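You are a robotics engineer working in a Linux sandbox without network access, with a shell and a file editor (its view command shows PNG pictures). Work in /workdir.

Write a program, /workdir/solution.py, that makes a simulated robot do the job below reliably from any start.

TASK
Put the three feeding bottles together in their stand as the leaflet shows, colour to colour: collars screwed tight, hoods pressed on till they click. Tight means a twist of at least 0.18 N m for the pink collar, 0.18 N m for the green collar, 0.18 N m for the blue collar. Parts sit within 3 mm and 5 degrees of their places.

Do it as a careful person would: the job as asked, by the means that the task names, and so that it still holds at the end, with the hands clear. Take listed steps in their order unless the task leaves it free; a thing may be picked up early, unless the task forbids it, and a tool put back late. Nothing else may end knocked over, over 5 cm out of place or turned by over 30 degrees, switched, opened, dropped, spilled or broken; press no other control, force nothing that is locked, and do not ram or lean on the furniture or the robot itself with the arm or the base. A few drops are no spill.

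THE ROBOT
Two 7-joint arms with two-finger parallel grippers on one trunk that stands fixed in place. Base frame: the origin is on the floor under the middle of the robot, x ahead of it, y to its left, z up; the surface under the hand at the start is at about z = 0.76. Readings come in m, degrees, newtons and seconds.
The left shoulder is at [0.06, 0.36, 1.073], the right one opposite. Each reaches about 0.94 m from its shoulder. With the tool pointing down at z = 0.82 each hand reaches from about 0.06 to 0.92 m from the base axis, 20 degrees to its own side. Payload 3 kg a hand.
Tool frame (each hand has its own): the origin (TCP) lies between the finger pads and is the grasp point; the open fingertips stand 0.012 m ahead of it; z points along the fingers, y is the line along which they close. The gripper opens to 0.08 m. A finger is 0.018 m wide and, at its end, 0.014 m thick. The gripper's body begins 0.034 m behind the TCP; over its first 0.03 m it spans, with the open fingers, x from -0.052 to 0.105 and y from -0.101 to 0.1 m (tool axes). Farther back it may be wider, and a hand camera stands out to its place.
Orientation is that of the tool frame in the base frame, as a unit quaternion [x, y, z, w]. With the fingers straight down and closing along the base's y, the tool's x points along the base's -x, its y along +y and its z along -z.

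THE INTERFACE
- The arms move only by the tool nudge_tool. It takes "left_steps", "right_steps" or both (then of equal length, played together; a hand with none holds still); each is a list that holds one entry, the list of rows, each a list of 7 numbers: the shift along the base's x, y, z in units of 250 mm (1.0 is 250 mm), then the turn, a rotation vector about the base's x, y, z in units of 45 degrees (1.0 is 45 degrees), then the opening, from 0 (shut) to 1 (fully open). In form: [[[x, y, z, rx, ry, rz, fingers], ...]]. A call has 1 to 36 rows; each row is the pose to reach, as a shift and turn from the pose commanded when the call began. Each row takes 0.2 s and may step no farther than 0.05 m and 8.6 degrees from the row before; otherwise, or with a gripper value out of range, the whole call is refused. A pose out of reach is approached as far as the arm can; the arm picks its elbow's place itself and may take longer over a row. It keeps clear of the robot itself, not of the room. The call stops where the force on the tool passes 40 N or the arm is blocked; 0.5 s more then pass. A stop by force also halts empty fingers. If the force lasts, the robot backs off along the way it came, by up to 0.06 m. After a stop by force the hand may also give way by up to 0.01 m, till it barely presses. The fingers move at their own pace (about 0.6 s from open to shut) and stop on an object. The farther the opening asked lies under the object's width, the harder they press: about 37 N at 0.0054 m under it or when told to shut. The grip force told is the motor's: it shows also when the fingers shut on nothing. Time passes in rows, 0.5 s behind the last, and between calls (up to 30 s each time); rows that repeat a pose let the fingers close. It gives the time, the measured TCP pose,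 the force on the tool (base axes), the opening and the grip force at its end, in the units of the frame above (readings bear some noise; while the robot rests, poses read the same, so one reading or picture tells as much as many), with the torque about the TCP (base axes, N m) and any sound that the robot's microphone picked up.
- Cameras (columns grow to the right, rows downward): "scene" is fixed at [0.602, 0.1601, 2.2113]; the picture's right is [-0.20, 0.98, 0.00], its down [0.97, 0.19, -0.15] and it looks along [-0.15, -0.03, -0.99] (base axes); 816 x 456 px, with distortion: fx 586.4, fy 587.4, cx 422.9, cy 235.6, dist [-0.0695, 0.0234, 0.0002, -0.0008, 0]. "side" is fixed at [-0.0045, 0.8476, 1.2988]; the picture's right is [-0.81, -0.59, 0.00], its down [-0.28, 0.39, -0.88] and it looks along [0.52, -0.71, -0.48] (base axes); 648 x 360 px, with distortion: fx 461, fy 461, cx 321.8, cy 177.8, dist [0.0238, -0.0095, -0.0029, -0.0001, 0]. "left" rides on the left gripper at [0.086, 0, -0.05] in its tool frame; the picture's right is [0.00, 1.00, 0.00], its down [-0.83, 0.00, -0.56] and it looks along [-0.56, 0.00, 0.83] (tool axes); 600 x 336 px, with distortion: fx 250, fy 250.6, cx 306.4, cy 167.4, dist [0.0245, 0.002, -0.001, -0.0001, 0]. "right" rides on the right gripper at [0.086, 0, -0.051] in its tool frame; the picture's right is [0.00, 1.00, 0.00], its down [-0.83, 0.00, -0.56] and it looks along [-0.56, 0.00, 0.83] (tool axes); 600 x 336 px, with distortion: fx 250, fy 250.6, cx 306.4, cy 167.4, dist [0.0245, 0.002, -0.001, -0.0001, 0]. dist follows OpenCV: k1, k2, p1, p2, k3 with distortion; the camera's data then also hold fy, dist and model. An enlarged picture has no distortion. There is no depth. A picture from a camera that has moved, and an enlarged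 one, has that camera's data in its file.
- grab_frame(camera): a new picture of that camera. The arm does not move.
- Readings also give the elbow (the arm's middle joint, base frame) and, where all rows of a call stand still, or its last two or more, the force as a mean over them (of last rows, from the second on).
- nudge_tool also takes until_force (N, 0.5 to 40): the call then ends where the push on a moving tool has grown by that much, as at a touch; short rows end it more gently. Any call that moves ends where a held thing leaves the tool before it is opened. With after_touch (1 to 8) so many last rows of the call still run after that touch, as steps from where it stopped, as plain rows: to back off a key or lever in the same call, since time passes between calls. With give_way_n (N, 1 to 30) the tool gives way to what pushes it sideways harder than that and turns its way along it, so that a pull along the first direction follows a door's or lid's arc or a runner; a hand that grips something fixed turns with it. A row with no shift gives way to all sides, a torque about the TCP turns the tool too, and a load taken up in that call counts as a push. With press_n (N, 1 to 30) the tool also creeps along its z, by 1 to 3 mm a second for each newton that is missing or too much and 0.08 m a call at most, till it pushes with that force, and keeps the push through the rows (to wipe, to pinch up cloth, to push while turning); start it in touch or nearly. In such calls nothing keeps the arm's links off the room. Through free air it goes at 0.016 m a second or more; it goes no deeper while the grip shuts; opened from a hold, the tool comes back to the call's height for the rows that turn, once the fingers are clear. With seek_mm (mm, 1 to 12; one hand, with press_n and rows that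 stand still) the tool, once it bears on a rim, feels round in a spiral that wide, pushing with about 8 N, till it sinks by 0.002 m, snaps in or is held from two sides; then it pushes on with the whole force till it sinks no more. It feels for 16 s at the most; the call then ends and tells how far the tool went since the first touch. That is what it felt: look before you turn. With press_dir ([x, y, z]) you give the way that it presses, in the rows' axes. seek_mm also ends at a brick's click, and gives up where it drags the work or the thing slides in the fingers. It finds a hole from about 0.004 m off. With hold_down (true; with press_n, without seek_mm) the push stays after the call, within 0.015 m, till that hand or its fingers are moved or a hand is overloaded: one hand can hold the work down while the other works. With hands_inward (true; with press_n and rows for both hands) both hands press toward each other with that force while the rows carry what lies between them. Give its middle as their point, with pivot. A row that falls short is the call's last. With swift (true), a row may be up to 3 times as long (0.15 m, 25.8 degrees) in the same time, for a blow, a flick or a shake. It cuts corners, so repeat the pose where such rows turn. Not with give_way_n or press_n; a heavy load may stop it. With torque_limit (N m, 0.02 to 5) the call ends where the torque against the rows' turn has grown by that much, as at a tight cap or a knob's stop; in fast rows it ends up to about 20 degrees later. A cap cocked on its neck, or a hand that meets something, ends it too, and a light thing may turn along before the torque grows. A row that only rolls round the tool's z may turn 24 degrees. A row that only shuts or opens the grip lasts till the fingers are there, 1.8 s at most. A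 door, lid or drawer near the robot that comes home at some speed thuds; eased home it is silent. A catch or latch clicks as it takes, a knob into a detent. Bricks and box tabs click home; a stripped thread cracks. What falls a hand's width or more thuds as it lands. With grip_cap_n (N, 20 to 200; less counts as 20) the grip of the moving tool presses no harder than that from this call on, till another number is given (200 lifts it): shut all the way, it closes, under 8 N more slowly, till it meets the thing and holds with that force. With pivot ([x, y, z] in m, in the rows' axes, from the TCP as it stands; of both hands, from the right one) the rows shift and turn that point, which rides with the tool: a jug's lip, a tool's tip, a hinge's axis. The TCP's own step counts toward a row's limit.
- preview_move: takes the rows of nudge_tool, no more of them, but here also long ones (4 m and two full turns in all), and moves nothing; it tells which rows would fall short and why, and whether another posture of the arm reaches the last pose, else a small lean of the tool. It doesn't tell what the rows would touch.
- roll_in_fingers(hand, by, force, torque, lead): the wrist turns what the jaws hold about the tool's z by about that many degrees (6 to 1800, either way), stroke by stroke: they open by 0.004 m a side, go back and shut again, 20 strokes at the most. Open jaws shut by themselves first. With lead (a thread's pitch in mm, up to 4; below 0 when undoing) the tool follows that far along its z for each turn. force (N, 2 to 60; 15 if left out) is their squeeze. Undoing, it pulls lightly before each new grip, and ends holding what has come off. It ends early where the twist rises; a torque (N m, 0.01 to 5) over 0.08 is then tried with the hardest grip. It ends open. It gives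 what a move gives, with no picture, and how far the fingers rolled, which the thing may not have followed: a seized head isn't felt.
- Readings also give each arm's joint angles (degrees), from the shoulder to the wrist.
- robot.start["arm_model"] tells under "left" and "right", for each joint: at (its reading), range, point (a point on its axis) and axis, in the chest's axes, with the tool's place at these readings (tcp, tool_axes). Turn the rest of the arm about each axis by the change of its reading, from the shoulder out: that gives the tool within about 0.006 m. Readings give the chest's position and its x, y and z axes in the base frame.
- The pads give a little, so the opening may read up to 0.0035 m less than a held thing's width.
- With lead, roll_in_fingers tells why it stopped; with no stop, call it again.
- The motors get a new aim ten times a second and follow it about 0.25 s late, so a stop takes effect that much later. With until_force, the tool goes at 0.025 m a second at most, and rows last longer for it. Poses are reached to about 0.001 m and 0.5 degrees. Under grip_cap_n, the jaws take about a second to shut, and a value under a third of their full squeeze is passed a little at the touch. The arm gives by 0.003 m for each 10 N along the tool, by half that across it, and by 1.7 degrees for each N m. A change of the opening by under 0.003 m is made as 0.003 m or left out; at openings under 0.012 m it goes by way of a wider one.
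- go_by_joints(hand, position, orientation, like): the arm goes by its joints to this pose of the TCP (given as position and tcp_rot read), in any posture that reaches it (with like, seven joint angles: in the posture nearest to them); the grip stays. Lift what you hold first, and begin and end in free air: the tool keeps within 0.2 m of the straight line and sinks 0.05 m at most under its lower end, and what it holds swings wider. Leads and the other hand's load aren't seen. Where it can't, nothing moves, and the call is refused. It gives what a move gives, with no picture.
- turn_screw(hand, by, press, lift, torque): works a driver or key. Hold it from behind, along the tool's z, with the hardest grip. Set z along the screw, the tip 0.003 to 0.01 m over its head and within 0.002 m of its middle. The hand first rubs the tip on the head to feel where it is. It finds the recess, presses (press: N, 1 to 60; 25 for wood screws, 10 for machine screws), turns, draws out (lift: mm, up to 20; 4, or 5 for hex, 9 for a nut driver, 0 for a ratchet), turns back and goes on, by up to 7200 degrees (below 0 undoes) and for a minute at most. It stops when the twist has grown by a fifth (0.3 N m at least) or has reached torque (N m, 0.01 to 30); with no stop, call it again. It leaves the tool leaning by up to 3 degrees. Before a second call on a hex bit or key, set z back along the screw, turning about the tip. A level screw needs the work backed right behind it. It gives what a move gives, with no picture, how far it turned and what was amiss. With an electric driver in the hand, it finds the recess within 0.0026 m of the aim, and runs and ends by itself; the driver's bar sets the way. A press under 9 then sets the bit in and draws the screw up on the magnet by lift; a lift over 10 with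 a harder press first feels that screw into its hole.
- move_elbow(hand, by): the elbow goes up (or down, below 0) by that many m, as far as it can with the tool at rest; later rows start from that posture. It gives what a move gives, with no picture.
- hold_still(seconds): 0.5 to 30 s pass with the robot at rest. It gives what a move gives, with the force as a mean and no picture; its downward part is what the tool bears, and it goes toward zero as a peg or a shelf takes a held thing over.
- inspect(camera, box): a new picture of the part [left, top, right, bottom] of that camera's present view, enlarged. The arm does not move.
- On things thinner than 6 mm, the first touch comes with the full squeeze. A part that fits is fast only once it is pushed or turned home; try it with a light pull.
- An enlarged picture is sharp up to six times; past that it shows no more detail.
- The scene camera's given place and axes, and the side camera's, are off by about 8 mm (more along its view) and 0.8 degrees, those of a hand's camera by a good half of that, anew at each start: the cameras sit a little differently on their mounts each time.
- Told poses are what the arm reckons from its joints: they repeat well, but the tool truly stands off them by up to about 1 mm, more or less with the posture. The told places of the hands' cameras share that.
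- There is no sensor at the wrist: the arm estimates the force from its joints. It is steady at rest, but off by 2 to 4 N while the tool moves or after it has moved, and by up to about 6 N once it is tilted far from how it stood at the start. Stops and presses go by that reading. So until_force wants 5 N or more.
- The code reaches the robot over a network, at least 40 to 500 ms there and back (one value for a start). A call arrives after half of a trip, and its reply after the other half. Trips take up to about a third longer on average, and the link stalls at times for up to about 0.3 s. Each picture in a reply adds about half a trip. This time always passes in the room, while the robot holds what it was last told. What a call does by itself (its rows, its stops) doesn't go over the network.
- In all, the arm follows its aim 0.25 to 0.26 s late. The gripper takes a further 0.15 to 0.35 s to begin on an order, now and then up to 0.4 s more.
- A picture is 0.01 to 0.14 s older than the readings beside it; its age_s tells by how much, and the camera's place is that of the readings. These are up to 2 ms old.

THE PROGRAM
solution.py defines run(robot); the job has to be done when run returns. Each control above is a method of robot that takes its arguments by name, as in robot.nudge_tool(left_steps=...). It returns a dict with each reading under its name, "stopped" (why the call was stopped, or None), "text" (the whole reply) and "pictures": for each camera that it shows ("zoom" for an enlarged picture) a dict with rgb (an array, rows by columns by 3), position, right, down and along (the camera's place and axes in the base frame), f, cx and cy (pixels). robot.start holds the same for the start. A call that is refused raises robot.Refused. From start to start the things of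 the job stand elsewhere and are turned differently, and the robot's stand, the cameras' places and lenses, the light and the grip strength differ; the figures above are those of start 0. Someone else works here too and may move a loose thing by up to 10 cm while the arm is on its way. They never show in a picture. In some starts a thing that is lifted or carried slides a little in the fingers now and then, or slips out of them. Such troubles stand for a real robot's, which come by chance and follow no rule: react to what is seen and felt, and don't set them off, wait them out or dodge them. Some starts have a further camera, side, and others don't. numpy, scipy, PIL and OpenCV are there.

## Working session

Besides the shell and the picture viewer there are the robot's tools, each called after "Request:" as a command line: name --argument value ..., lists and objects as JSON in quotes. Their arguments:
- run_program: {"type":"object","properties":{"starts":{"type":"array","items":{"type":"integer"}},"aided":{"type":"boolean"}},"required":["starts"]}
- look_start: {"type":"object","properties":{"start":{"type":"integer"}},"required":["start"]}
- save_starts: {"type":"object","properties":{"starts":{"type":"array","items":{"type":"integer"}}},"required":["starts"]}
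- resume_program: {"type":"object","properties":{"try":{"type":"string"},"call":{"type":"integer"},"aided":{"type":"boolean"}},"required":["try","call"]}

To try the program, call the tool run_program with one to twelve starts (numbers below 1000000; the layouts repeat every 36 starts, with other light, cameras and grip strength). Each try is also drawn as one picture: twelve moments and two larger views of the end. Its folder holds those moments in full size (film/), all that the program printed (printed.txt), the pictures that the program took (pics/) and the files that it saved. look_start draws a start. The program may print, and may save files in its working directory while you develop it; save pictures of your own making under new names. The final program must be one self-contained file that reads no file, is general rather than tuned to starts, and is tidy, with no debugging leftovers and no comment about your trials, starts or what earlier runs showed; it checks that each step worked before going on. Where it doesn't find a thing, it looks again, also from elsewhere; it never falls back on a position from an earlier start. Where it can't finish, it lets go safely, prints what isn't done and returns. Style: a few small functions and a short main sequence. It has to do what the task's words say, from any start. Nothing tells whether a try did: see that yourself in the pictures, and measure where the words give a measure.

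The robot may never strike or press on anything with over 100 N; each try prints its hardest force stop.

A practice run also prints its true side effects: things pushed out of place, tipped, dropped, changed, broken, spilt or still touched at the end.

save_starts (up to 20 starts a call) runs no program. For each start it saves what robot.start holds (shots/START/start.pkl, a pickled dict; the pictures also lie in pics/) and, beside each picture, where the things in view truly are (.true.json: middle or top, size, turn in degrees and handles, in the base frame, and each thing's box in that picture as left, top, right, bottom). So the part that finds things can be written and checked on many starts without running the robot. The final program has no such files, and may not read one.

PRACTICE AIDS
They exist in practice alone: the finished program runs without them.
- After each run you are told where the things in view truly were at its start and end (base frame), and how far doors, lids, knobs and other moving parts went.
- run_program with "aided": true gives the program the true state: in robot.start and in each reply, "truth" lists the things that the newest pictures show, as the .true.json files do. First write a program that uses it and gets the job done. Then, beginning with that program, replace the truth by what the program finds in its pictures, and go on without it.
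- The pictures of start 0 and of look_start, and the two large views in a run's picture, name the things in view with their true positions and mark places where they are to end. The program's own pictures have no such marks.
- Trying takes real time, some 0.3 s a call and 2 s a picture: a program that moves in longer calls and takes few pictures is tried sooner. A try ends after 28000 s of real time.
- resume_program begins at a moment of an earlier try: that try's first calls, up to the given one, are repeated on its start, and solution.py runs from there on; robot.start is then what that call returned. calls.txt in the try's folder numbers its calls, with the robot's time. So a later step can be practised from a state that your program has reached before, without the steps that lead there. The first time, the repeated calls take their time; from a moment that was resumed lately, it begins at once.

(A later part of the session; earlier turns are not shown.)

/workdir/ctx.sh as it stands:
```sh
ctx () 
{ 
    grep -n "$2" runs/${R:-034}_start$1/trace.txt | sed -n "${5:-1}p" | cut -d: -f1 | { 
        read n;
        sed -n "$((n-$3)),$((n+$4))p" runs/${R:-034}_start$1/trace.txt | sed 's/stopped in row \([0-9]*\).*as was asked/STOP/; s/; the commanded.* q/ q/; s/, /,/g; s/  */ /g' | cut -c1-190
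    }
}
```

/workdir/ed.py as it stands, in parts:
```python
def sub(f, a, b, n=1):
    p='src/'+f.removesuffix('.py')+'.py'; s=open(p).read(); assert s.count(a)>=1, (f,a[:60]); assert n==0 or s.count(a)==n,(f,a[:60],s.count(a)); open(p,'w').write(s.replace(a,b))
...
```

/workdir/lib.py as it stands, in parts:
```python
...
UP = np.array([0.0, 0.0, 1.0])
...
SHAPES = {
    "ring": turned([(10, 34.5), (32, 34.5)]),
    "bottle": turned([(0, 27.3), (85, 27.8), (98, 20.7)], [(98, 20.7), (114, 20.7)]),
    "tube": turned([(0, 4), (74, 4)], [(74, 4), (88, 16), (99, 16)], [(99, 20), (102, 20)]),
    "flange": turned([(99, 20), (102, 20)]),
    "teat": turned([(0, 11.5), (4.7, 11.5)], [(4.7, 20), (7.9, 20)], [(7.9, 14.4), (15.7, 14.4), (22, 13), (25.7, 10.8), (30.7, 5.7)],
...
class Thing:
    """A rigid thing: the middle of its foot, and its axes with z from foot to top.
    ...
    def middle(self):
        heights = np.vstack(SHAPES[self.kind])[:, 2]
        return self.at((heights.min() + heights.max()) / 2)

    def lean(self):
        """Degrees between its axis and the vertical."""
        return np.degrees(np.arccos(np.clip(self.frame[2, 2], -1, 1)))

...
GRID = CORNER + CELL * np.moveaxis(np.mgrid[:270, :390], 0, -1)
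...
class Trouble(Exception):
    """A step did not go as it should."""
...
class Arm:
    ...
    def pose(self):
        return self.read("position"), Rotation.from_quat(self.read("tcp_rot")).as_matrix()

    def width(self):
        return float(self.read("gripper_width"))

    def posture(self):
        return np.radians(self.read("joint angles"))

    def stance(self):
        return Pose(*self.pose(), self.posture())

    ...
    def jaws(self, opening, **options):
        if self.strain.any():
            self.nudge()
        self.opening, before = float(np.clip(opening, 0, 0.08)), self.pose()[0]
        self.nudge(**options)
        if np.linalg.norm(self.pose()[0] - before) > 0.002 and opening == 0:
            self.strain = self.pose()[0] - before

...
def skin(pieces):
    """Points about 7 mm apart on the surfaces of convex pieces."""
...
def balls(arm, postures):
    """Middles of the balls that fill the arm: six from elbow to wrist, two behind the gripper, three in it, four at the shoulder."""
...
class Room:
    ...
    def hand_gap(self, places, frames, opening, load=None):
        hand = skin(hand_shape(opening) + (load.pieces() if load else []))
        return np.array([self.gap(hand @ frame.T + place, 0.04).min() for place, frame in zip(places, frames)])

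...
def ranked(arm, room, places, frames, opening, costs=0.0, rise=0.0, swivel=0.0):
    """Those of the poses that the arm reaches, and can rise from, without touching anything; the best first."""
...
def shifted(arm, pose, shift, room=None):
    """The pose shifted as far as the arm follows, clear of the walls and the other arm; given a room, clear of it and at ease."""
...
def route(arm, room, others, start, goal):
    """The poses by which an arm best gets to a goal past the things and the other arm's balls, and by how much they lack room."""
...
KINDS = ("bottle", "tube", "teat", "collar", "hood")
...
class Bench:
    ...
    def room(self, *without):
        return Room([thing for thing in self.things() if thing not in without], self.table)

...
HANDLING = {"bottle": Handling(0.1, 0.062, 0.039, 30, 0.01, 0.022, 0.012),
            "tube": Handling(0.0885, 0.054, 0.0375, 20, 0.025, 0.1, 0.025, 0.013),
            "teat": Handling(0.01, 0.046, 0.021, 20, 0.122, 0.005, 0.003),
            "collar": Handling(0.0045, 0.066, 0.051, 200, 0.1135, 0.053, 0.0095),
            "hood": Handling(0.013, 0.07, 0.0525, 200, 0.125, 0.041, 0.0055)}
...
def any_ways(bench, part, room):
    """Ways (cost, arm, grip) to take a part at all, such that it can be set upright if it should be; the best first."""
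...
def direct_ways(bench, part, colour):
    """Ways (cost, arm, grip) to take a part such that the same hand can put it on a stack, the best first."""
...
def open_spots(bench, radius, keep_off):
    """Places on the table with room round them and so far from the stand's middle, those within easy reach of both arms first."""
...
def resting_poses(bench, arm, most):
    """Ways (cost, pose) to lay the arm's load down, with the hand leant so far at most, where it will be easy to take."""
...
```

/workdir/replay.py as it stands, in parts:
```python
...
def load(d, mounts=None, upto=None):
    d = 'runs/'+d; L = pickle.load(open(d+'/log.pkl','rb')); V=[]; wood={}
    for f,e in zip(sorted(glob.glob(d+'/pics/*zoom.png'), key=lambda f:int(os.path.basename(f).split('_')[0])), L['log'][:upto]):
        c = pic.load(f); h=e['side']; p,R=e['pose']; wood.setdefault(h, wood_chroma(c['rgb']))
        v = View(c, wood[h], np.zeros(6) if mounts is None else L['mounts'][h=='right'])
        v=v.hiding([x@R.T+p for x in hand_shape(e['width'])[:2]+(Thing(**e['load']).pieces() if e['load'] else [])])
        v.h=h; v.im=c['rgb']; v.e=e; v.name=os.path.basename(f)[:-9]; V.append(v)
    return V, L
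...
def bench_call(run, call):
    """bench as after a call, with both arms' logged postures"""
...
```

View /workdir/runs/041_start97/film.png

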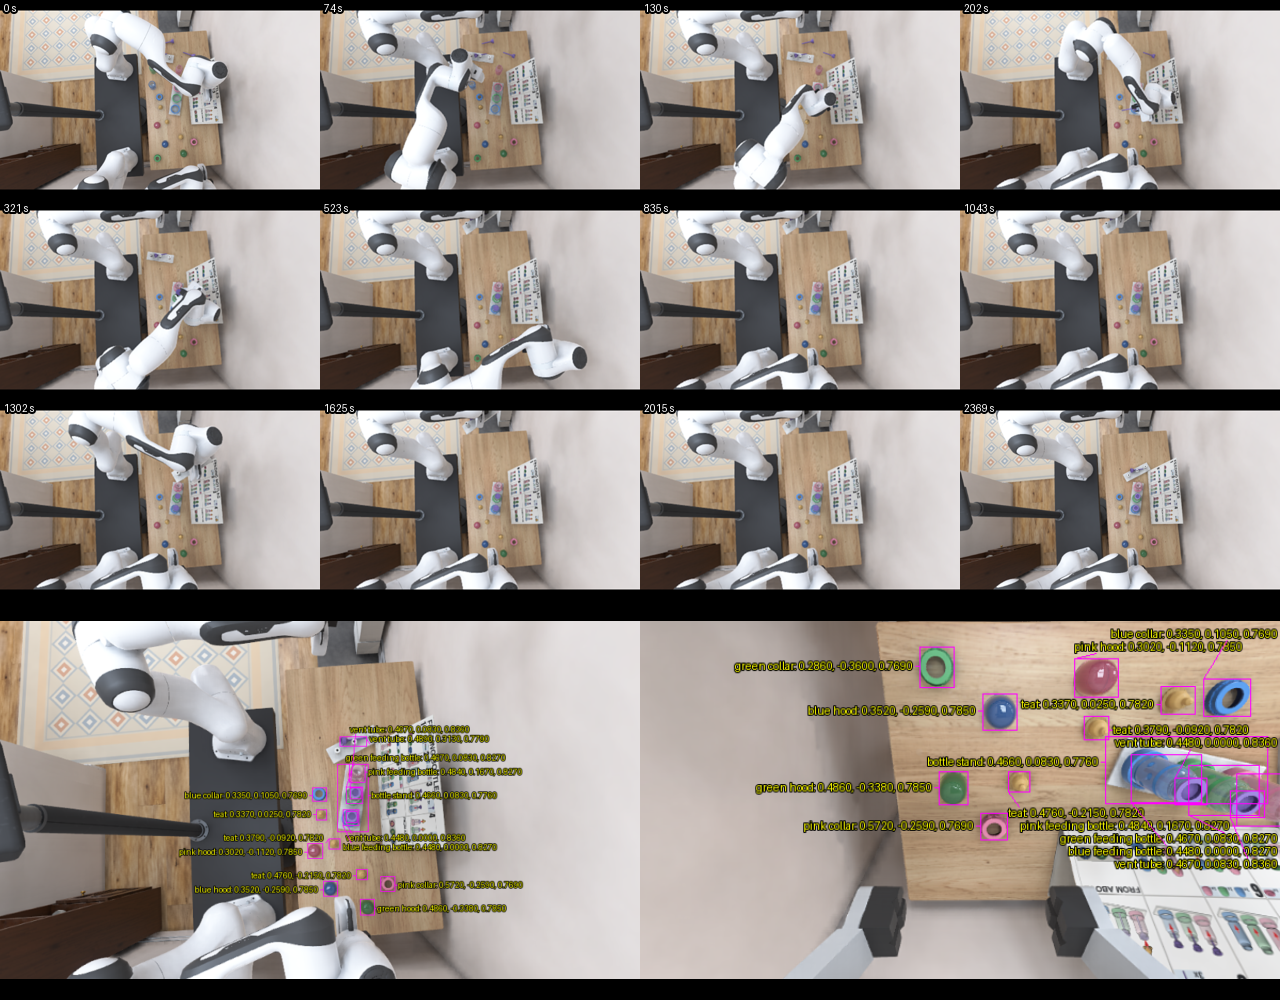

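```bash
cd /workdir; grep -v "seen_top\|revised" runs/041_start97/trace.txt | awk '$1>=186 && $1<=214' | cut -c1-170; grep -n "==\|!!" runs/041_start97/trace.txt | cut -c1-110 | grep -v "lower\|line_up" | sed -n 1,24p; cat t20.py
```

```text
 186  373.5   l go  [0.3373, 0.2305, 0.8458] F [-0.6, -0.3, -1.7] Tz 0.15  w 0.028  q [22, -8, 4, 170, -65, 24, -48]
 187  373.5 look 46 left confirm
 187  373.5 !! something on the table has moved
 187  373.5 == recover
 188  375.1   l back_off  [0.3371, 0.2311, 0.8861] F [-0.1, -1.0, -2.7] Tz 0.04  w 0.028  q [29, -20, -1, 173, -50, 30, -61]
 189  377.1   l rise  [0.3369, 0.2309, 0.9853] F [0.1, 0.7, -1.9] Tz -0.14  w 0.028  q [38, -41, -4, 171, -33, 51, -78]
 189  377.1 == lay_down left
 190  382.5   l go  [0.5701, 0.4203, 0.8454] F [0.7, 1.3, -0.5] Tz 0.2  w 0.0278  q [-4, 18, 1, 133, -42, 36, -57]
 191  382.5 look 47 left confirm
 191  382.5 !! something on the table has moved
 192  384.1   l back_off  [0.5701, 0.4201, 0.8858] F [-0.3, 0.2, -0.7] Tz -0.01  w 0.0278  q [-5, 12, 2, 133, -38, 40, -61]
 193  386.1   l rise  [0.5704, 0.4204, 0.9859] F [2.3, 0.9, -1.1] Tz 0.17  w 0.0278  q [-5, 1, 4, 132, -30, 51, -71]
 193  386.1 == lay_down left
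 194  397.3   l go  [0.3751, 0.3206, 0.8453] F [0.9, 3.2, -0.3] Tz 0.01  w 0.0278  q [-3, -2, 5, 160, 26, 42, 24]
 195  397.3 look 48 left confirm
 195  397.3 !! something on the table has moved
 196  399.0   l back_off  [0.3753, 0.3208, 0.8862] F [0.6, 1.9, -0.4] Tz -0.3  w 0.0275  q [3, -10, -2, 160, 21, 49, 29]
 197  400.9   l rise  [0.3749, 0.3209, 0.986] F [-1.4, 1.7, -0.4] Tz -0.13  w 0.0275  q [1, -24, -2, 155, 16, 67, 35]
 197  400.9 == lay_down left
 198  409.9   l go  [0.4985, 0.536, 0.8455] F [0.4, 0.4, -1.5] Tz 0.3  w 0.0275  q [-22, 12, 2, 143, -55, 27, -60]
 199  409.9 look 49 left confirm
 199  409.9 !! something on the table has moved
 200  411.6   l back_off  [0.498, 0.5358, 0.8853] F [1.8, -0.4, -2.6] Tz 0.01  w 0.0275  q [-22, 6, 3, 144, -47, 31, -68]
 201  413.5   l rise  [0.4976, 0.5358, 0.9856] F [1.3, 0.0, -2.1] Tz 0.09  w 0.0275  q [-21, -8, 4, 144, -33, 42, -82]
 202  415.9   l park  [0.3696, 0.5005, 1.1692] F [1.8, 0.6, -1.4] Tz -0.04  w 0.0275  q [-22, -34, 0, 135, -4, 88, -22]
 203  418.3   l go  [0.5199, 0.1991, 1.1687] F [1.2, 1.9, -0.2] Tz 0.18  w 0.0275  q [17, -7, 1, 111, 3, 86, 18]
 204  418.3 look 50 left overview
 205  420.9   l go  [0.3701, 0.4996, 1.1698] F [1.7, 0.7, 0.2] Tz 0.07  w 0.0275  q [-22, -34, 0, 135, -4, 88, -22]
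 206  420.9 look 51 left overview
 207  423.1   r go  [0.5198, -0.1994, 1.17] F [-0.6, -0.8, -0.5] Tz -0.01  w 0.0542  q [17, -7, 1, 111, 3, 86, 17]
 208  423.1 look 52 right overview
 209  425.9   r go  [0.3609, -0.0199, 1.1702] F [-0.8, -0.6, -1.3] Tz -0.07  w 0.0542  q [44, -15, 2, 119, 8, 83, 44]
 210  425.9 look 53 right overview
 211  428.4   r go  [0.3804, -0.3105, 1.17] F [1.0, 0.0, -3.2] Tz -0.09  w 0.0542  q [8, -36, 0, 136, 2, 90, 7]
 212  428.4 look 54 right overview
 212  428.4 == lay_down left
 213  439.0   l go  [0.3534, 0.5009, 0.8449] F [-0.9, 1.1, 0.2] Tz -0.08  w 0.0275  q [-25, -5, -2, 166, 64, 24, 48]
 214  439.0 look 55 left confirm
 214  439.0 !! something on the table has moved
 214  439.0 == recover
1:   0    0.0 == recover
62:  25   41.1 == make_room
63:  25   41.1 == add bottle blue
64:  25   41.1 == pick right blue bottle cost 0.1 open 0.062
92:  46  102.5 == verify right blue
96:  48  103.7 == add bottle green
97:  48  103.7 == pick right green bottle cost 1.1 open 0.062
123:  67  135.2 == verify right green
127:  69  136.9 == add bottle pink
128:  69  136.9 == pick left pink bottle cost 0.1 open 0.062
155:  89  169.2 == verify left pink
159:  91  170.6 == add tube blue
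160:  91  170.6 == pick left tube cost 1.2 open 0.054
191: 115  218.9 == verify left blue
195: 117  221.0 == add tube green
196: 117  221.0 == pick left tube cost 0.3 open 0.054
211: 128  244.5 == lay_down left
234: 144  279.6 == pick right tube cost 1.1 open 0.054
267: 170  331.2 == verify right green
271: 172  333.6 == add tube pink
272: 172  333.6 == pick left tube cost 5.4 open 0.050
305: 183  361.7 == lay_down left
310: 187  373.5 !! something on the table has moved
311: 187  373.5 == recover
# looks with the bench's things overlaid: t20.py cols RUN:idx ...
from t16 import *
def show(run,i,W=600,H=400):
    v,=views_of(run,[i]); b=bench_at(run,i); e=v.e
    k=min(W/v.im.shape[1],H/v.im.shape[0]); im=cv2.resize(v.im,None,fx=k,fy=k,interpolation=cv2.INTER_CUBIC)
    T=[(t,(255,0,0)) for t in b.things()]+[(Thing(**e['state']['loads'][e['side']=='right']).placed(*e['pose']),(0,255,0))]*bool(e['load']) if e['load'] else [(t,(255,0,0)) for t in b.things()]
    for t,col in T:
        for u in (v.project(v.outline(t)[0])+.5)*k-.5:
            if 0<=u[0]<im.shape[1]-1 and 0<=u[1]<im.shape[0]-1: im[int(round(u[1])),int(round(u[0]))]=col
    out=np.zeros((H,W,3),np.uint8); out[:im.shape[0],:im.shape[1]]=im[:H,:W]
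    cv2.putText(out,f'{run[-3:]}:{i} {e["who"]} c{e["call"]}',(5,15),0,.55,(255,255,255),2)
    return out
def runname(a,base=os.environ.get('R','029')): return f'{base}_start'+a if 'start' not in a else a
if __name__=='__main__':
    sheet([show(runname(a.split(':')[0]),int(a.split(':')[1])) for a in sys.argv[2:]],int(sys.argv[1]))
```

```bash
cd /workdir; grep -v "seen_top\|revised" runs/041_start97/trace.txt | awk '$1>=172 && $1<=186' | cut -c1-150 | awk '!/ fit (swivelled|<genexpr>)/' | head -50; R=041 python3 t20.py 3 97:42 97:43 97:44 97:45 97:46 97:47
```

```text
 172  333.6 look 42 right verify
 172  333.6    fit verify flange moved [1.4, -1.8, 0.0] turned 0.0 match 1.00 [0.4675, 0.0815, 0.8855]
 172  333.6 == add tube pink
 172  333.6 == pick left tube cost 5.4 open 0.050
 173  344.5   r park  [0.3795, -0.3099, 1.17] F [-0.1, 0.3, -2.0] Tz -0.01  w 0.0542  q [8, -36, 0, 137, 2, 90, 8]
 174  346.1   l go  [0.3621, 0.447, 0.9857] F [2.0, 0.3, 1.7] Tz 0.04  w 0.0553  q [-10, -20, 2, 151, -13, 73, -24]
 175  346.1 look 43 left confirm
 176  347.8   l jaws  [0.362, 0.4469, 0.9854] F [1.8, 0.8, 1.2] Tz 0.05  w 0.0503  q [-10, -20, 2, 151, -13, 73, -23]
 177  350.3   l pick  [0.3619, 0.4475, 0.8404] F [0.6, 0.2, 2.1] Tz 0.15  w 0.0503  q [-11, 2, 1, 156, -19, 48, -16]
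 178  350.3 look 44 left pick
 178  350.3    fit pick tube moved [0.9, -0.8, 1.1] turned 0.5 match 0.97 [0.3706, 0.4487, 0.7807]
 178  350.3    fit pick tube moved [0.0, -0.0, 0.0] turned 0.0 match 0.96 [0.3706, 0.4487, 0.7807]
 179  351.8   l pick  [0.363, 0.4467, 0.8273] F [1.5, 0.6, -0.1] Tz 0.16  w 0.0503  q [-11, 4, 1, 155, -20, 45, -15]
 180  354.5   l pick  [0.3625, 0.4455, 0.7866] F [2.1, 2.5, 1.1] Tz 0.32  w 0.0503  q [-11, 12, 0, 154, -23, 39, -12]
 181  360.4   l jaws  [0.3624, 0.4453, 0.7863] F [2.0, 2.2, 0.3] Tz 0.22  w 0.0288  q [-11, 12, 0, 154, -24, 38, -11]
 182  361.7   l rise  [0.362, 0.4458, 0.8159] F [1.5, 0.4, -2.4] Tz -0.02  w 0.0285  q [-11, 6, 0, 156, -21, 43, -14]
 183  361.7 look 45 left pick
 183  361.7    fit check_load tube moved [3.3, 9.5, 1.5] turned 0.0 match 0.69 [-0.0061, 0.0095, 0.0033]
 183  361.7    fit check_load tube moved [1.1, 4.0, 11.9] turned 8.7 match 0.24 [-0.0052, 0.004, 0.0047]
 183  361.7    fit check_load tube moved [1.1, 5.3, 8.3] turned 6.5 match 0.30 [-0.0068, 0.0053, 0.0029]
 183  361.7    fit check_load tube moved [3.3, 4.0, 5.1] turned 4.4 match 0.22 [-0.0057, 0.004, 0.002]
 183  361.7    fit check_load tube moved [5.5, 3.6, 3.7] turned 1.8 match 0.22 [-0.004, 0.0036, 0.003]
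 183  361.7    fit check_load tube moved [8.8, 6.6, -6.8] turned 4.4 match 0.38 [-0.0006, 0.0066, -0.005]
 183  361.7    fit check_load tube moved [0.6, 2.0, 0.1] turned 2.6 match 0.16 [-0.008, 0.002, 0.0043]
 183  361.7    fit check_load tube moved [-2.1, 1.1, 6.5] turned 1.8 match 0.11 [-0.0094, 0.0011, 0.0127]
 183  361.7    fit check_load tube moved [2.9, 1.1, 5.4] turned 2.8 match 0.11 [-0.0025, 0.0011, 0.0133]
 183  361.7    fit check_load tube moved [-1.4, 0.1, -2.1] turned 3.1 match 0.03 [-0.0045, 0.0001, 0.0069]
 183  361.7    fit check_load tube moved [2.3, 3.4, 8.3] turned 9.7 match 0.23 [-0.0071, 0.0034, 0.0073]
 183  361.7    fit check_load tube moved [2.7, 4.8, 4.7] turned 5.9 match 0.29 [-0.0084, 0.0048, 0.0056]
 183  361.7    fit check_load tube moved [5.2, 3.3, 1.0] turned 4.8 match 0.24 [-0.007, 0.0033, 0.0042]
 183  361.7    fit check_load tube moved [5.7, 2.8, 2.5] turned 1.9 match 0.17 [-0.0069, 0.0028, 0.0081]
 183  361.7    fit check_load tube moved [7.1, 4.3, -2.7] turned 8.4 match 0.24 [-0.0054, 0.0043, 0.0054]
 183  361.7    fit check_load tube moved [1.2, 3.1, -1.2] turned 0.4 match 0.18 [-0.0106, 0.0031, 0.0092]
 183  361.7    fit check_load tube moved [-1.8, 4.1, 0.3] turned 13.7 match 0.19 [-0.0122, 0.0041, 0.0128]
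 183  361.7    fit check_load tube moved [3.2, 1.8, 3.7] turned 3.2 match 0.15 [-0.0053, 0.0018, 0.0179]
 183  361.7    fit check_load tube moved [-3.2, -0.1, -2.6] turned 4.7 match 0.03 [-0.0095, -0.0001, 0.0127]
 183  361.7 == lay_down left
 184  368.0   l rise  [0.3623, 0.4459, 0.8482] F [1.3, 0.4, -0.7] Tz -0.1  w 0.0283  q [-11, 0, 1, 156, -19, 48, -16]
 185  370.9   l carry  [0.3369, 0.2306, 0.8482] F [2.1, 0.1, -0.8] Tz -0.04  w 0.0283  q [7, 1, 18, 155, 1, 51, 2]
 186  373.5   l go  [0.3373, 0.2305, 0.8458] F [-0.6, -0.3, -1.7] Tz 0.15  w 0.028  q [22, -8, 4, 170, -65, 24, -48]
```

View /workdir/v/a.png

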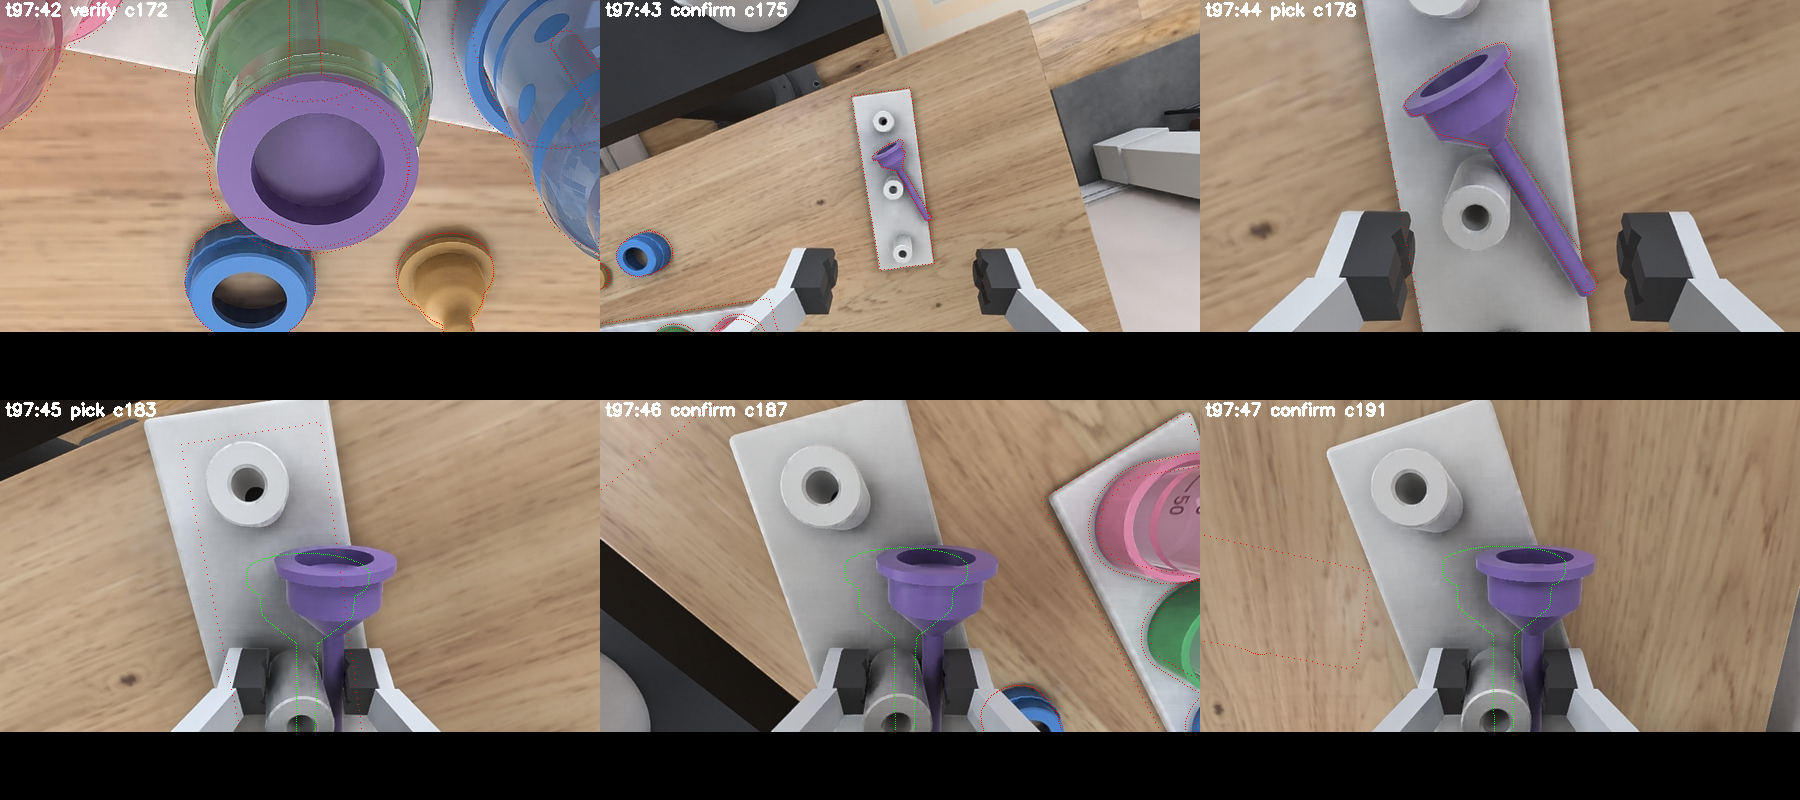

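```bash
cd /workdir; cat replay.py | head -40; grep -v "seen_top\|revised" runs/041_start97/trace.txt | awk '$1>=242 && $1<=275' | grep -v " fit " | cut -c1-150 | head -50
```

```text
from lib import *
import pic, truth, pickle, glob, time, sys, os, re
from PIL import Image
def overlay(view, things, scale=1):
    im = cv2.resize(view.im, None, fx=scale, fy=scale, interpolation=cv2.INTER_CUBIC)
    for t in things:
        p, n = view.outline(t)
        for u in (view.project(p)+.5)*scale-.5:
            if 0<=u[0]<im.shape[1]-1 and 0<=u[1]<im.shape[0]-1: im[int(round(u[1])), int(round(u[0]))] = (255,0,0)
    return im
def load(d, mounts=None, upto=None):
    d = 'runs/'+d; L = pickle.load(open(d+'/log.pkl','rb')); V=[]; wood={}
    for f,e in zip(sorted(glob.glob(d+'/pics/*zoom.png'), key=lambda f:int(os.path.basename(f).split('_')[0])), L['log'][:upto]):
        c = pic.load(f); h=e['side']; p,R=e['pose']; wood.setdefault(h, wood_chroma(c['rgb']))
        v = View(c, wood[h], np.zeros(6) if mounts is None else L['mounts'][h=='right'])
        v=v.hiding([x@R.T+p for x in hand_shape(e['width'])[:2]+(Thing(**e['load']).pieces() if e['load'] else [])])
        v.h=h; v.im=c['rgb']; v.e=e; v.name=os.path.basename(f)[:-9]; V.append(v)
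    return V, L
def sheet(ims, cols, out='v/a.png'):
    ims = list(ims); ims += [np.zeros_like(ims[0])]*(-len(ims)%cols)
    Image.fromarray(np.vstack([np.hstack(ims[k:k+cols]) for k in range(0,len(ims),cols)])).save(out)
def true_things(s, T=None):
    out=[]
    for t in (T or truth.things(s%36)):
        n=t['name']; c=np.array(t['centre'])
        if n=='vent tube' or n=='bottle stand' or 'leaflet' in n: continue
        kind=n.split()[-1]; col='amber' if kind=='teat' else n.split()[0]
        out.append(Thing(kind,col,np.array([c[0],c[1],TABLE]),np.eye(3)))
    return out
def crop(v, t, half=40, scale=4, tint=False, reach=3):
    c=np.int32(v.project(t.middle())); pad=200
    src = v.im if not tint else np.repeat(np.uint8(np.clip(v.tints[t.colour]*100,0,255))[...,None],3,2)
    im=cv2.copyMakeBorder(src,pad,pad,pad,pad,cv2.BORDER_CONSTANT)
    c=np.clip(c,-pad+half,np.array(v.rgb.shape[1::-1])+pad-half-1)
    im=cv2.resize(im[c[1]+pad-half:c[1]+pad+half,c[0]+pad-half:c[0]+pad+half],None,fx=scale,fy=scale,interpolation=cv2.INTER_CUBIC)
    p,n=v.outline(t)
    def dot(u,col):
        u=(u-c+half+.5)*scale-.5
        if 0<=u[0]<im.shape[1]-1 and 0<=u[1]<im.shape[0]-1: im[int(u[1]):int(u[1])+2,int(u[0]):int(u[0])+2]=col
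    for u in v.project(p): dot(u,(255,0,0))
 242  507.5   r go  [0.3799, -0.3098, 1.1697] F [0.5, -1.0, -3.0] Tz -0.19  w 0.0542  q [8, -36, 0, 136, 2, 90, 8]
 243  507.5 look 61 right overview
 244  514.3   l go  [0.3304, 0.2493, 1.1699] F [0.6, 2.4, -2.2] Tz 0.05  w 0.0275  q [19, -43, 1, 141, 4, 91, 19]
 245  514.3 look 62 left overview
 246  517.1   l go  [0.6012, 0.4506, 1.1694] F [0.1, 0.4, -1.6] Tz -0.08  w 0.0275  q [-5, 4, -4, 97, -1, 88, -9]
 247  517.1 look 63 left overview
 248  519.5   l park  [0.37, 0.5002, 1.1696] F [-0.1, 0.6, -0.4] Tz 0.03  w 0.0275  q [-22, -34, 0, 135, -4, 88, -21]
 249  522.6   r go  [0.6196, -0.2202, 1.1699] F [-1.6, 0.0, -2.7] Tz -0.04  w 0.0542  q [10, 9, 4, 90, 2, 90, 13]
 250  522.6 look 64 right overview
 251  525.2   r go  [0.6003, -0.0013, 1.1698] F [-0.3, 0.6, -1.0] Tz -0.1  w 0.0542  q [31, 24, 1, 70, 5, 95, 32]
 252  525.2 look 65 right overview
 252  525.2 == lay_down left
 253  535.4   r park  [0.3803, -0.31, 1.1702] F [-0.2, -1.2, -1.4] Tz -0.08  w 0.0542  q [8, -36, 0, 136, 2, 90, 8]
 254  538.2   l go  [0.4303, 0.4396, 1.169] F [0.3, 1.0, -0.3] Tz -0.05  w 0.0275  q [-18, -26, 6, 129, 0, 87, -13]
 255  540.8   l go  [0.4801, 0.3795, 1.1697] F [-1.3, 1.9, -0.5] Tz 0.01  w 0.0275  q [-15, -19, 11, 122, 3, 86, -6]
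 256  543.3   l go  [0.4795, 0.3192, 1.1695] F [0.2, 1.6, -1.7] Tz 0.03  w 0.0275  q [-12, -19, 15, 122, 5, 86, 1]
 257  545.3   l go  [0.4801, 0.3009, 1.1696] F [0.7, 2.7, -0.5] Tz 0.13  w 0.0275  q [-12, -19, 16, 122, 6, 86, 3]
 257  545.3 !! there is no free way for the arm
 257  545.3 == recover
 257  545.3 == lay_down left
 257  545.3 !! there is no free way for the arm
 257  545.3 == lay_down left
 257  545.3 !! there is no free way for the arm
 257  545.3 == lay_down left
 257  545.3 !! there is no free way for the arm
 258  563.5   l park  [0.3695, 0.5, 1.1699] F [0.2, 1.3, 0.4] Tz 0.06  w 0.0275  q [-22, -34, 0, 135, -4, 88, -22]
 259  565.7   l go  [0.52, 0.1989, 1.1694] F [0.4, 1.8, -0.6] Tz 0.14  w 0.0275  q [17, -7, 1, 111, 3, 86, 18]
 260  565.7 look 66 left overview
 261  568.2   l go  [0.3699, 0.4997, 1.1696] F [0.9, 1.6, -0.7] Tz 0.09  w 0.0275  q [-22, -34, 0, 135, -4, 88, -22]
 262  568.2 look 67 left overview
 263  571.1   r go  [0.5197, -0.2006, 1.1701] F [-0.3, -0.6, -2.0] Tz -0.07  w 0.0542  q [18, -8, 0, 111, 3, 86, 17]
 264  571.1 look 68 right overview
 265  574.0   r go  [0.3601, -0.0194, 1.1702] F [-0.3, 0.9, -0.7] Tz 0.01  w 0.0542  q [45, -15, 0, 119, 7, 83, 44]
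 266  574.0 look 69 right overview
 267  576.4   r go  [0.3801, -0.311, 1.1699] F [0.7, 0.4, -4.2] Tz -0.03  w 0.0542  q [8, -36, 0, 137, 2, 90, 7]
 268  576.4 look 70 right overview
 269  583.8   l go  [0.3302, 0.2497, 1.1693] F [1.7, 2.3, -0.5] Tz 0.11  w 0.0275  q [19, -43, 1, 141, 4, 91, 19]
 270  583.8 look 71 left overview
 271  586.5   l go  [0.6011, 0.4507, 1.1695] F [1.5, 2.0, -0.1] Tz 0.05  w 0.0275  q [-4, 4, -4, 97, -1, 89, -9]
 272  586.5 look 72 left overview
 273  588.9   l park  [0.37, 0.4998, 1.1691] F [-0.1, 0.1, 0.7] Tz 0.03  w 0.0275  q [-22, -34, 0, 135, -4, 88, -22]
 274  591.4   r go  [0.6201, -0.2199, 1.1704] F [-2.5, -0.1, -1.6] Tz -0.07  w 0.0542  q [10, 10, 4, 90, 2, 90, 13]
 275  591.4 look 73 right overview
```

```bash
cd /workdir; sed -n 40,80p replay.py; cat > t50.py <<'E'
from replay import *
b=bench_call('041_start97',257); arm=b.arms[0]
print(b.table,[ (str(t),t.middle().round(3)) for t in b.fixtures], arm.pose()[0], arm.load.place, arm.width())
opts=resting_poses(b,arm,70)
for c,p in sorted(opts,key=lambda o:o[0])[:5]:
    g=shifted(arm,p,0.065*UP)
    print(round(c,2),p.place.round(3),np.degrees(p.posture).round(), route(arm,b.room(),balls(b.arms[1],b.arms[1].posture()[None]),arm.stance(),g)[1])
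E
python3 t50.py
```

```text
    for u in v.project(p): dot(u,(255,0,0))
    pts,gaps,_=v.edges(t,reach)
    for q,g in zip(pts,gaps):
        k=np.argmin(np.linalg.norm(p-q,axis=1))
        if np.isfinite(g): dot(v.project(q)+g*n[k],(255,255,0))
    return im
def edgeplot(v, things, scale=2, reach=6):
    im=cv2.resize(v.im,None,fx=scale,fy=scale,interpolation=cv2.INTER_CUBIC)
    def dot(u,col):
        u=(u+.5)*scale-.5
        if 0<=u[0]<im.shape[1]-1 and 0<=u[1]<im.shape[0]-1: im[int(u[1]):int(u[1])+2,int(u[0]):int(u[0])+2]=col
    for t in things:
        p,n=v.outline(t)
        for u in v.project(p): dot(u,(255,0,0))
        pts,gaps,_=v.edges(t,reach)
        for q,g in zip(pts,gaps):
            k=np.argmin(np.linalg.norm(p-q,axis=1))
            if np.isfinite(g): dot(v.project(q)+g*n[k],(255,255,0))
    return im
def things_of(e):
    s=e['state']; T=[Thing(**t) for t in s['fixtures']+s['loose']+sum(s['stacks'].values(),[])]
    rings=[t for t in T if t.kind=='ring']
    return T+[replace(r,kind='stand',colour='white') for r in rings[1:2]]
def same(v, f=600, size=(300,400), c=(150,60)):
    M=np.array([[f/v.f,0,c[0]-f/v.f*v.centre[0]],[0,f/v.f,c[1]-f/v.f*v.centre[1]]])
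    return cv2.warpAffine(v.im,M,size,flags=cv2.INTER_CUBIC)
class _Fake:
    class Refused(Exception): pass
    def __init__(s,n): s.start=truth.start(n%36)
def bench_at(run, i):
    """bench as at look i of a run (other arm: its last logged posture or lookout)"""
    L=pickle.load(open(f'runs/{run}/log.pkl','rb')); e=L['log'][i]; s=e['state']; b=Bench(_Fake(int(run.split('start')[1])))
    T=lambda d: d and Thing(**d)
    b.table=s['table']; b.fixtures=[T(d) for d in s['fixtures']]; b.loose=[T(d) for d in s['loose']]; b.stacks={c:[T(d) for d in v] for c,v in s['stacks'].items()}
    for a in b.arms: a.walls=Room([],b.table)
    for a,m,w,l in zip(b.arms,s['mounts'],s['woods'],s['loads']):
        a.mount,a.wood,a.load=m,w,T(l)
        if a.side==e['side']: put(a,e['q'])
        else: put(a,b.lookout(a,LOOKOUTS[a.side][0]).posture)
    return b
def put(a,q):
(array([ 0.224, -0.456]), array([0.774, 0.644])) [('leaflet', array([0.662, 0.085, 0.893])), ('rack', array([0.686, 0.316, 0.781]))] [0.48147165 0.30704485 1.16818729] [-0.05489383  0.         -0.01139241] 0.0275
2.91 [0.337 0.231 0.781] [ 24.  10.  -0. 162. -91.  21. -22.] -0.016575364531836626
3.53 [0.331 0.225 0.781] [ 24.  10.   0. 161.  52.  28.  19.] -0.014622144504490264
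3.93 [0.334 0.224 0.781] [ 28.  10.   0. 162.  98.  20.  22.] -0.0227566787083184
3.98 [0.33  0.228 0.781] [ 24.  11.  -0. 158.  17.  33.   8.] -0.03
4.0 [0.334 0.232 0.781] [ 28.  10.   0. 161. -46.  29. -18.] -0.016725456029785535
```

```bash
cd /workdir; cat > t50.py <<'E'
from replay import *
b=bench_call('041_start97',257); arm=b.arms[0]
b.doubted=(GRID[...,1]>0.1)
print([tuple(s.round(2)) for s in itertools.islice(open_spots(b,0.055,0),10)])
opts=resting_poses(b,arm,70)
for c,p in sorted(opts,key=lambda o:o[0])[:12]:
    g=shifted(arm,p,0.065*UP); t0=time.time()
    print(round(c,2),p.place.round(3),np.degrees(p.posture).round(), round(route(arm,b.room(),balls(b.arms[1],b.arms[1].posture()[None]),arm.stance(),g)[1],3), round(time.time()-t0,1))
E
python3 t50.py
```

```text
[(np.float64(0.4), np.float64(-0.18)), (np.float64(0.67), np.float64(-0.23)), (np.float64(0.66), np.float64(-0.34)), (np.float64(0.67), np.float64(-0.29)), (np.float64(0.39), np.float64(-0.36)), (np.float64(0.6), np.float64(-0.36))]
5.43 [ 0.401 -0.179  0.781] [  69.   39.  -10.  120.    1.   -1. -164.] -0.03 0.2
5.84 [ 0.401 -0.173  0.781] [ 62.  43.  -0. 100. -30.  48. -51.] 0.006 0.8
6.2 [ 0.389 -0.363  0.781] [  66.   59.   -0.   77.  -20.   24. -142.] 0.031 0.8
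6.38 [ 0.398 -0.172  0.781] [ 60.  48.  -0.  87. -12.  65. -22.] -0.003 0.8
6.81 [ 0.402 -0.176  0.781] [ 58.  39.  -0. 111. -49.  26. -78.] -0.022 0.1
8.66 [ 0.398 -0.18   0.781] [ 61.  39.  -0. 113.  56.  13.  97.] -0.03 0.1
9.57 [ 0.394 -0.176  0.781] [54. 45.  0. 94. 22. 57. 39.] -0.021 0.1
```

```bash
cd /workdir; python3 - <<'E'
from ed import sub
sub('i_plan','''def rough_grips(arm, room, part):''','''def shuts_freely(room, pose):
    """Whether nothing of the room lies between the jaws."""
    return all(room.hand_gap([pose.place], [pose.frame], opening)[0] > 0.003 for opening in (0.008, pose.opening / 2))


def rough_grips(arm, room, part):''')
sub('i_plan','''            poses += ranked(arm, room, places[these], frames[these], opening, costs[these], 0.06)[:1]
''','''            reached = ranked(arm, room, places[these], frames[these], opening, costs[these], 0.06)
            poses += itertools.islice(filter(partial(shuts_freely, room), reached), 1)
''')
sub('j_skills','''def pick(bench, arm, part, grip):''','''def girth(part, place):
    """The part's greatest width near a place on its axis."""
    points, height = skin(SHAPES[part.kind]), (place - part.place) @ part.frame[:, 2]
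    return 2 * np.linalg.norm(points[np.abs(points[:, 2] - height) < 0.015, :2], axis=1).max()


def pick(bench, arm, part, grip):''')
sub('j_skills','''        raise Trouble(f"the fingers missed the {part}")
''','''        raise Trouble(f"the fingers missed the {part}")
    if arm.width() > girth(seen, place) + 0.014:
        raise Trouble(f"the fingers caught something else with the {part}")
''')
E
./build.sh lib.py; cat > t50.py <<'E'
from replay import *
b=bench_call('041_start97',172)
part=[p for p in b.loose if p.kind=='tube'][0]; t0=time.time()
print(part.middle(), part.lean())
print('direct',[(round(c,1),a.side) for c,a,p in direct_ways(b,part,'pink')[:3]])
for c,a,p in any_ways(b,part,b.room(part))[:8]:
    print(round(c,2),a.side,p.place.round(3),p.opening, 'h',round((p.place-part.place)@part.frame[:,2],3), 'girth',round(girth(part,p.place),4), (p.frame.T@part.frame[:,2]).round(2))
print(time.time()-t0)
for k in KINDS:
    t=Thing(k,'x',np.zeros(3),np.eye(3)); print(k,[round(girth(t,np.array([0,0,h]))*1000) for h in (HANDLING[k].tips+.009,HANDLING[k].tips+.012,HANDLING[k].tips+.023,0.015,0.061*(k=='tube'),-0.008)])
E
python3 t50.py; grep -h "== pick.*tube" runs/034_start61/trace.txt
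```

```text
[0.36974218 0.44952674 0.77961454] 81.60063199116316
direct []
5.62 left [0.392 0.453 0.785] 0.022 h 0.03 girth 0.008 [ 0.99 -0.    0.17]
6.11 left [0.383 0.452 0.783] 0.03 h 0.038 girth 0.008 [-0.96 -0.26 -0.15]
6.64 left [0.392 0.452 0.785] 0.026000000000000002 h 0.03 girth 0.008 [ 0.95 -0.26  0.16]
7.0 left [0.383 0.452 0.783] 0.038 h 0.038 girth 0.008 [-0.86 -0.49 -0.15]
7.89 left [0.383 0.452 0.783] 0.05 h 0.038 girth 0.008 [-0.7  -0.7  -0.15]
8.08 left [0.402 0.455 0.784] 0.03 h 0.019 girth 0.008 [ 0.87  0.49 -0.01]
8.43 left [0.383 0.452 0.783] 0.054 h 0.038 girth 0.008 [-0.58 -0.8  -0.15]
8.59 left [0.385 0.454 0.786] 0.046 h 0.037 girth 0.008 [0.71 0.7  0.08]
3.2091469764709473
bottle [45, 41, 41, 55, 55, 55]
tube [40, 40, 40, 8, 8, 8]
teat [40, 40, 27, 40, 40, 40]
collar [54, 54, 48, 54, 54, 54]
hood [53, 53, 52, 54, 54, 54]
  91  180.4 == pick left tube cost 1.2 open 0.054
 117  234.5 == pick left tube cost 0.2 open 0.054
 142  289.6 == pick right tube cost 1.0 open 0.054
 168  340.5 == pick left tube cost 4.7 open 0.022
 189  387.5 == pick right tube cost 1.0 open 0.054
```

```bash
cd /workdir; . ./ctx.sh; R=041 ctx 100 "passed its limit" 24 8 | grep -v "seen_top\|revised" | cut -c1-190; echo; grep "==\|!!" runs/041_start96/trace.txt | cut -c1-110 | grep -v "lower\|line_up" | sed -n 1,60p
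```

```text
 319 537.4 l go [0.5795,0.2053,0.9849] F [0.3,-0.3,2.0] Tz -0.06 w 0.046 q [11,5,6,126,-1,49,38]
 320 537.4 look 71 left confirm
 321 539.1 l jaws [0.5794,0.2052,0.9848] F [0.3,-0.5,1.9] Tz -0.05 w 0.066 q [11,5,6,126,-1,49,38]
 322 540.8 l run_down [0.5793,0.2049,0.9094] F [2.1,-0.4,0.9] Tz -0.2 w 0.066 q [16,12,0,129,0,39,38]
 323 541.8 l take_collar [0.5796,0.2058,0.9048] F [1.7,0.0,1.1] Tz -0.06 w 0.066 q [16,13,0,129,0,38,38]
 324 543.8 l jaws [0.5795,0.2053,0.9048] F [0.8,0.5,2.0] Tz -0.18 w 0.0465 q [16,13,1,129,0,38,37]
 325 546.8 l press {'press_n': 20,'torque_limit': 1.0} [0.5805,0.2042,0.9023] F [-2.9,0.3,19.5] Tz -0.1 -0.09 w 0.0464 q [-6,15,22,128,-9,38,-121]
 326 547.9 l jaws [0.5796,0.2053,0.9036] F [1.7,-3.0,0.6] Tz -0.13 w 0.0464 q [-6,14,22,129,-8,38,-122]
 327 549.4 l jaws [0.5787,0.2059,0.9043] F [1.0,-0.3,1.4] Tz -0.21 w 0.0664 q [-6,14,22,129,-9,39,-121]
 328 551.8 l release_collar [0.5792,0.2058,0.9064] F [1.4,-0.7,2.2] Tz -0.08 w 0.0664 q [14,13,3,129,-1,38,38]
 329 552.9 l take_collar [0.5791,0.2049,0.9045] F [1.1,0.8,1.1] Tz -0.05 w 0.0664 q [14,13,3,129,-1,38,38]
 330 554.8 l jaws [0.579,0.2049,0.9037] F [0.9,0.5,1.4] Tz -0.11 w 0.0466 q [14,13,3,129,-1,38,38]
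 331 557.9 l press {'press_n': 20,'torque_limit': 1.0} [0.5804,0.2042,0.9004] F [-1.4,0.4,20.4] Tz -0.15 -0.05 w 0.0466 q [-8,15,25,129,-11,37,-120]
 332 558.9 l jaws [0.5799,0.2046,0.9035] F [1.1,-0.6,2.3] Tz -0.24 w 0.0466 q [-8,14,25,129,-10,38,-120]
 333 560.2 l jaws [0.5789,0.205,0.9033] F [0.6,0.2,1.3] Tz -0.12 w 0.0656 q [-8,14,25,129,-10,38,-120]
 334 562.6 l release_collar [0.5797,0.2048,0.9058] F [0.9,-1.5,0.6] Tz -0.17 w 0.0656 q [12,13,5,128,-2,39,39]
 335 563.7 l take_collar [0.5791,0.2053,0.9025] F [1.2,-0.6,1.7] Tz 0.04 w 0.0656 q [12,13,5,129,-2,38,39]
 336 565.6 l jaws [0.5791,0.205,0.9027] F [1.3,-0.8,1.8] Tz -0.1 w 0.0465 q [12,13,5,129,-2,38,39]
 337 568.7 l press {'press_n': 20,'torque_limit': 1.0} [0.5802,0.2044,0.8992] F [-1.2,0.2,20.5] Tz -0.13 -0.08 w 0.0463 q [-10,16,27,129,-12,38,-119]
 338 569.9 l jaws [0.5785,0.2051,0.9025] F [1.8,-1.0,0.2] Tz -0.14 w 0.0463 q [-11,15,27,129,-11,38,-120]
 339 571.2 l jaws [0.5785,0.205,0.9026] F [1.6,-0.3,0.2] Tz -0.15 w 0.0663 q [-11,15,27,129,-11,38,-120]
 340 573.6 l release_collar [0.5792,0.2052,0.9045] F [0.7,0.5,1.7] Tz -0.07 w 0.0663 q [10,13,6,129,-3,38,39]
 341 574.7 l take_collar [0.5793,0.2053,0.901] F [1.7,0.2,1.9] Tz -0.14 w 0.0663 q [10,14,6,129,-3,38,39]
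 342 576.6 l jaws [0.5793,0.2054,0.901] F [0.9,-0.7,1.6] Tz -0.01 w 0.0466 q [10,14,6,129,-2,38,39]
 343 579.4 l press {'press_n': 20,'torque_limit': 1.0} [0.5798,0.2035,0.8971] F [0.5,-0.1,2.3] Tz -0.12 -0.14 w 0.046 stopped in row 11 (left hand): the force on the tool passed its limit at
 344 580.9 l jaws [0.5801,0.204,0.896] F [0.9,1.0,0.2] Tz -0.15 w 0.066 q [-9,16,25,128,-11,38,-96]
 345 583.1 l release_collar [0.5801,0.2039,0.8986] F [1.7,1.1,1.5] Tz -0.2 w 0.066 q [10,14,6,129,-2,37,39]
 346 584.2 l take_collar [0.5798,0.2052,0.8999] F [1.4,0.8,2.2] Tz -0.33 w 0.066 q [10,14,6,129,-2,38,39]
 347 586.2 l jaws [0.5798,0.2052,0.8998] F [1.6,0.6,2.0] Tz -0.3 w 0.0463 q [10,14,6,129,-2,38,39]
 348 589.2 l press {'press_n': 20,'torque_limit': 1.0} [0.5805,0.2047,0.8967] F [-3.2,0.6,18.2] Tz -0.09 -0.08 w 0.0461 q [-12,16,29,129,-13,38,-118]
 349 590.3 l jaws [0.5793,0.2054,0.899] F [1.1,-0.6,1.2] Tz -0.19 w 0.0461 q [-13,16,29,129,-12,38,-119]
 350 591.7 l jaws [0.5794,0.2055,0.8991] F [2.0,0.4,1.5] Tz -0.28 w 0.0661 q [-13,16,29,129,-12,38,-119]
 351 594.2 l release_collar [0.5794,0.2053,0.9016] F [0.3,0.8,0.8] Tz -0.35 w 0.0661 q [9,13,7,129,-3,38,39]

   0    0.0 == recover
  25   38.0 == make_room
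  25   38.0 == pick left pink hood cost 0.1 open 0.070
  34   64.1 == lay_down left
  44   78.6 == add bottle blue
  44   78.6 == pick left blue bottle cost 0.8 open 0.062
  63  112.5 == verify left blue
  65  114.5 == add bottle green
  65  114.5 == pick left green bottle cost 0.3 open 0.062
  78  134.4 !! the green bottle slipped out of the fingers
  78  134.4 == recover
  92  152.4 == add bottle green
  92  152.4 == pick left green bottle cost 0.1 open 0.062
 112  190.2 == verify left green
 114  191.2 == add bottle pink
 114  191.2 == pick left pink bottle cost 0.2 open 0.062
 133  216.7 == verify left pink
 135  218.2 == add tube blue
 135  218.2 == pick left tube cost 1.4 open 0.054
 160  266.1 == verify left blue
 162  268.0 == add tube green
 162  268.0 == pick left tube cost 3.7 open 0.054
 184  308.1 == verify left green
 186  310.2 == add tube pink
 186  310.2 == pick right tube cost 0.5 open 0.054
 197  332.6 == lay_down right
 199  341.5 !! the tube slipped out of the fingers
 199  341.5 == recover
 213  361.3 == add tube pink
 213  361.3 == pick right tube cost 1.4 open 0.054
 238  405.3 == verify right pink
 240  407.9 == add teat blue
 240  407.9 == pick right teat cost 0.2 open 0.046
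 263  443.2 == verify right blue
 265  444.4 == add teat green
 265  444.4 == pick right teat cost 0.4 open 0.046
 285  474.5 == verify right green
 287  475.7 == add teat pink
 287  475.7 !! no hand can get at the teat
 287  475.7 == recover
 298  497.9 == add teat pink
 298  497.9 !! no hand can get at the teat
 298  497.9 == recover
 317  536.5 == add teat pink
 317  536.5 == pick right teat cost 0.3 open 0.046
 339  574.0 == verify right pink
 341  577.5 == add collar blue
 341  577.5 == pick right blue collar cost 1.6 open 0.066
 363  610.2 == add collar green
 363  610.2 == pick right green collar cost 1.5 open 0.066
 384  640.3 == add collar pink
 384  640.3 == pick right pink collar cost 1.5 open 0.066
 408  679.0 == run_down blue
 449  747.3 == run_down green
 490  818.2 == run_down pink
 531  889.4 == tighten blue
 531  889.4 == hold_bottle right cost 2.1 open 0.072 blue bottle
 569  957.2 == tighten green
 569  957.2 == hold_bottle right cost 1.6 open 0.072 green bottle
 599 1015.3 == tighten pink
```

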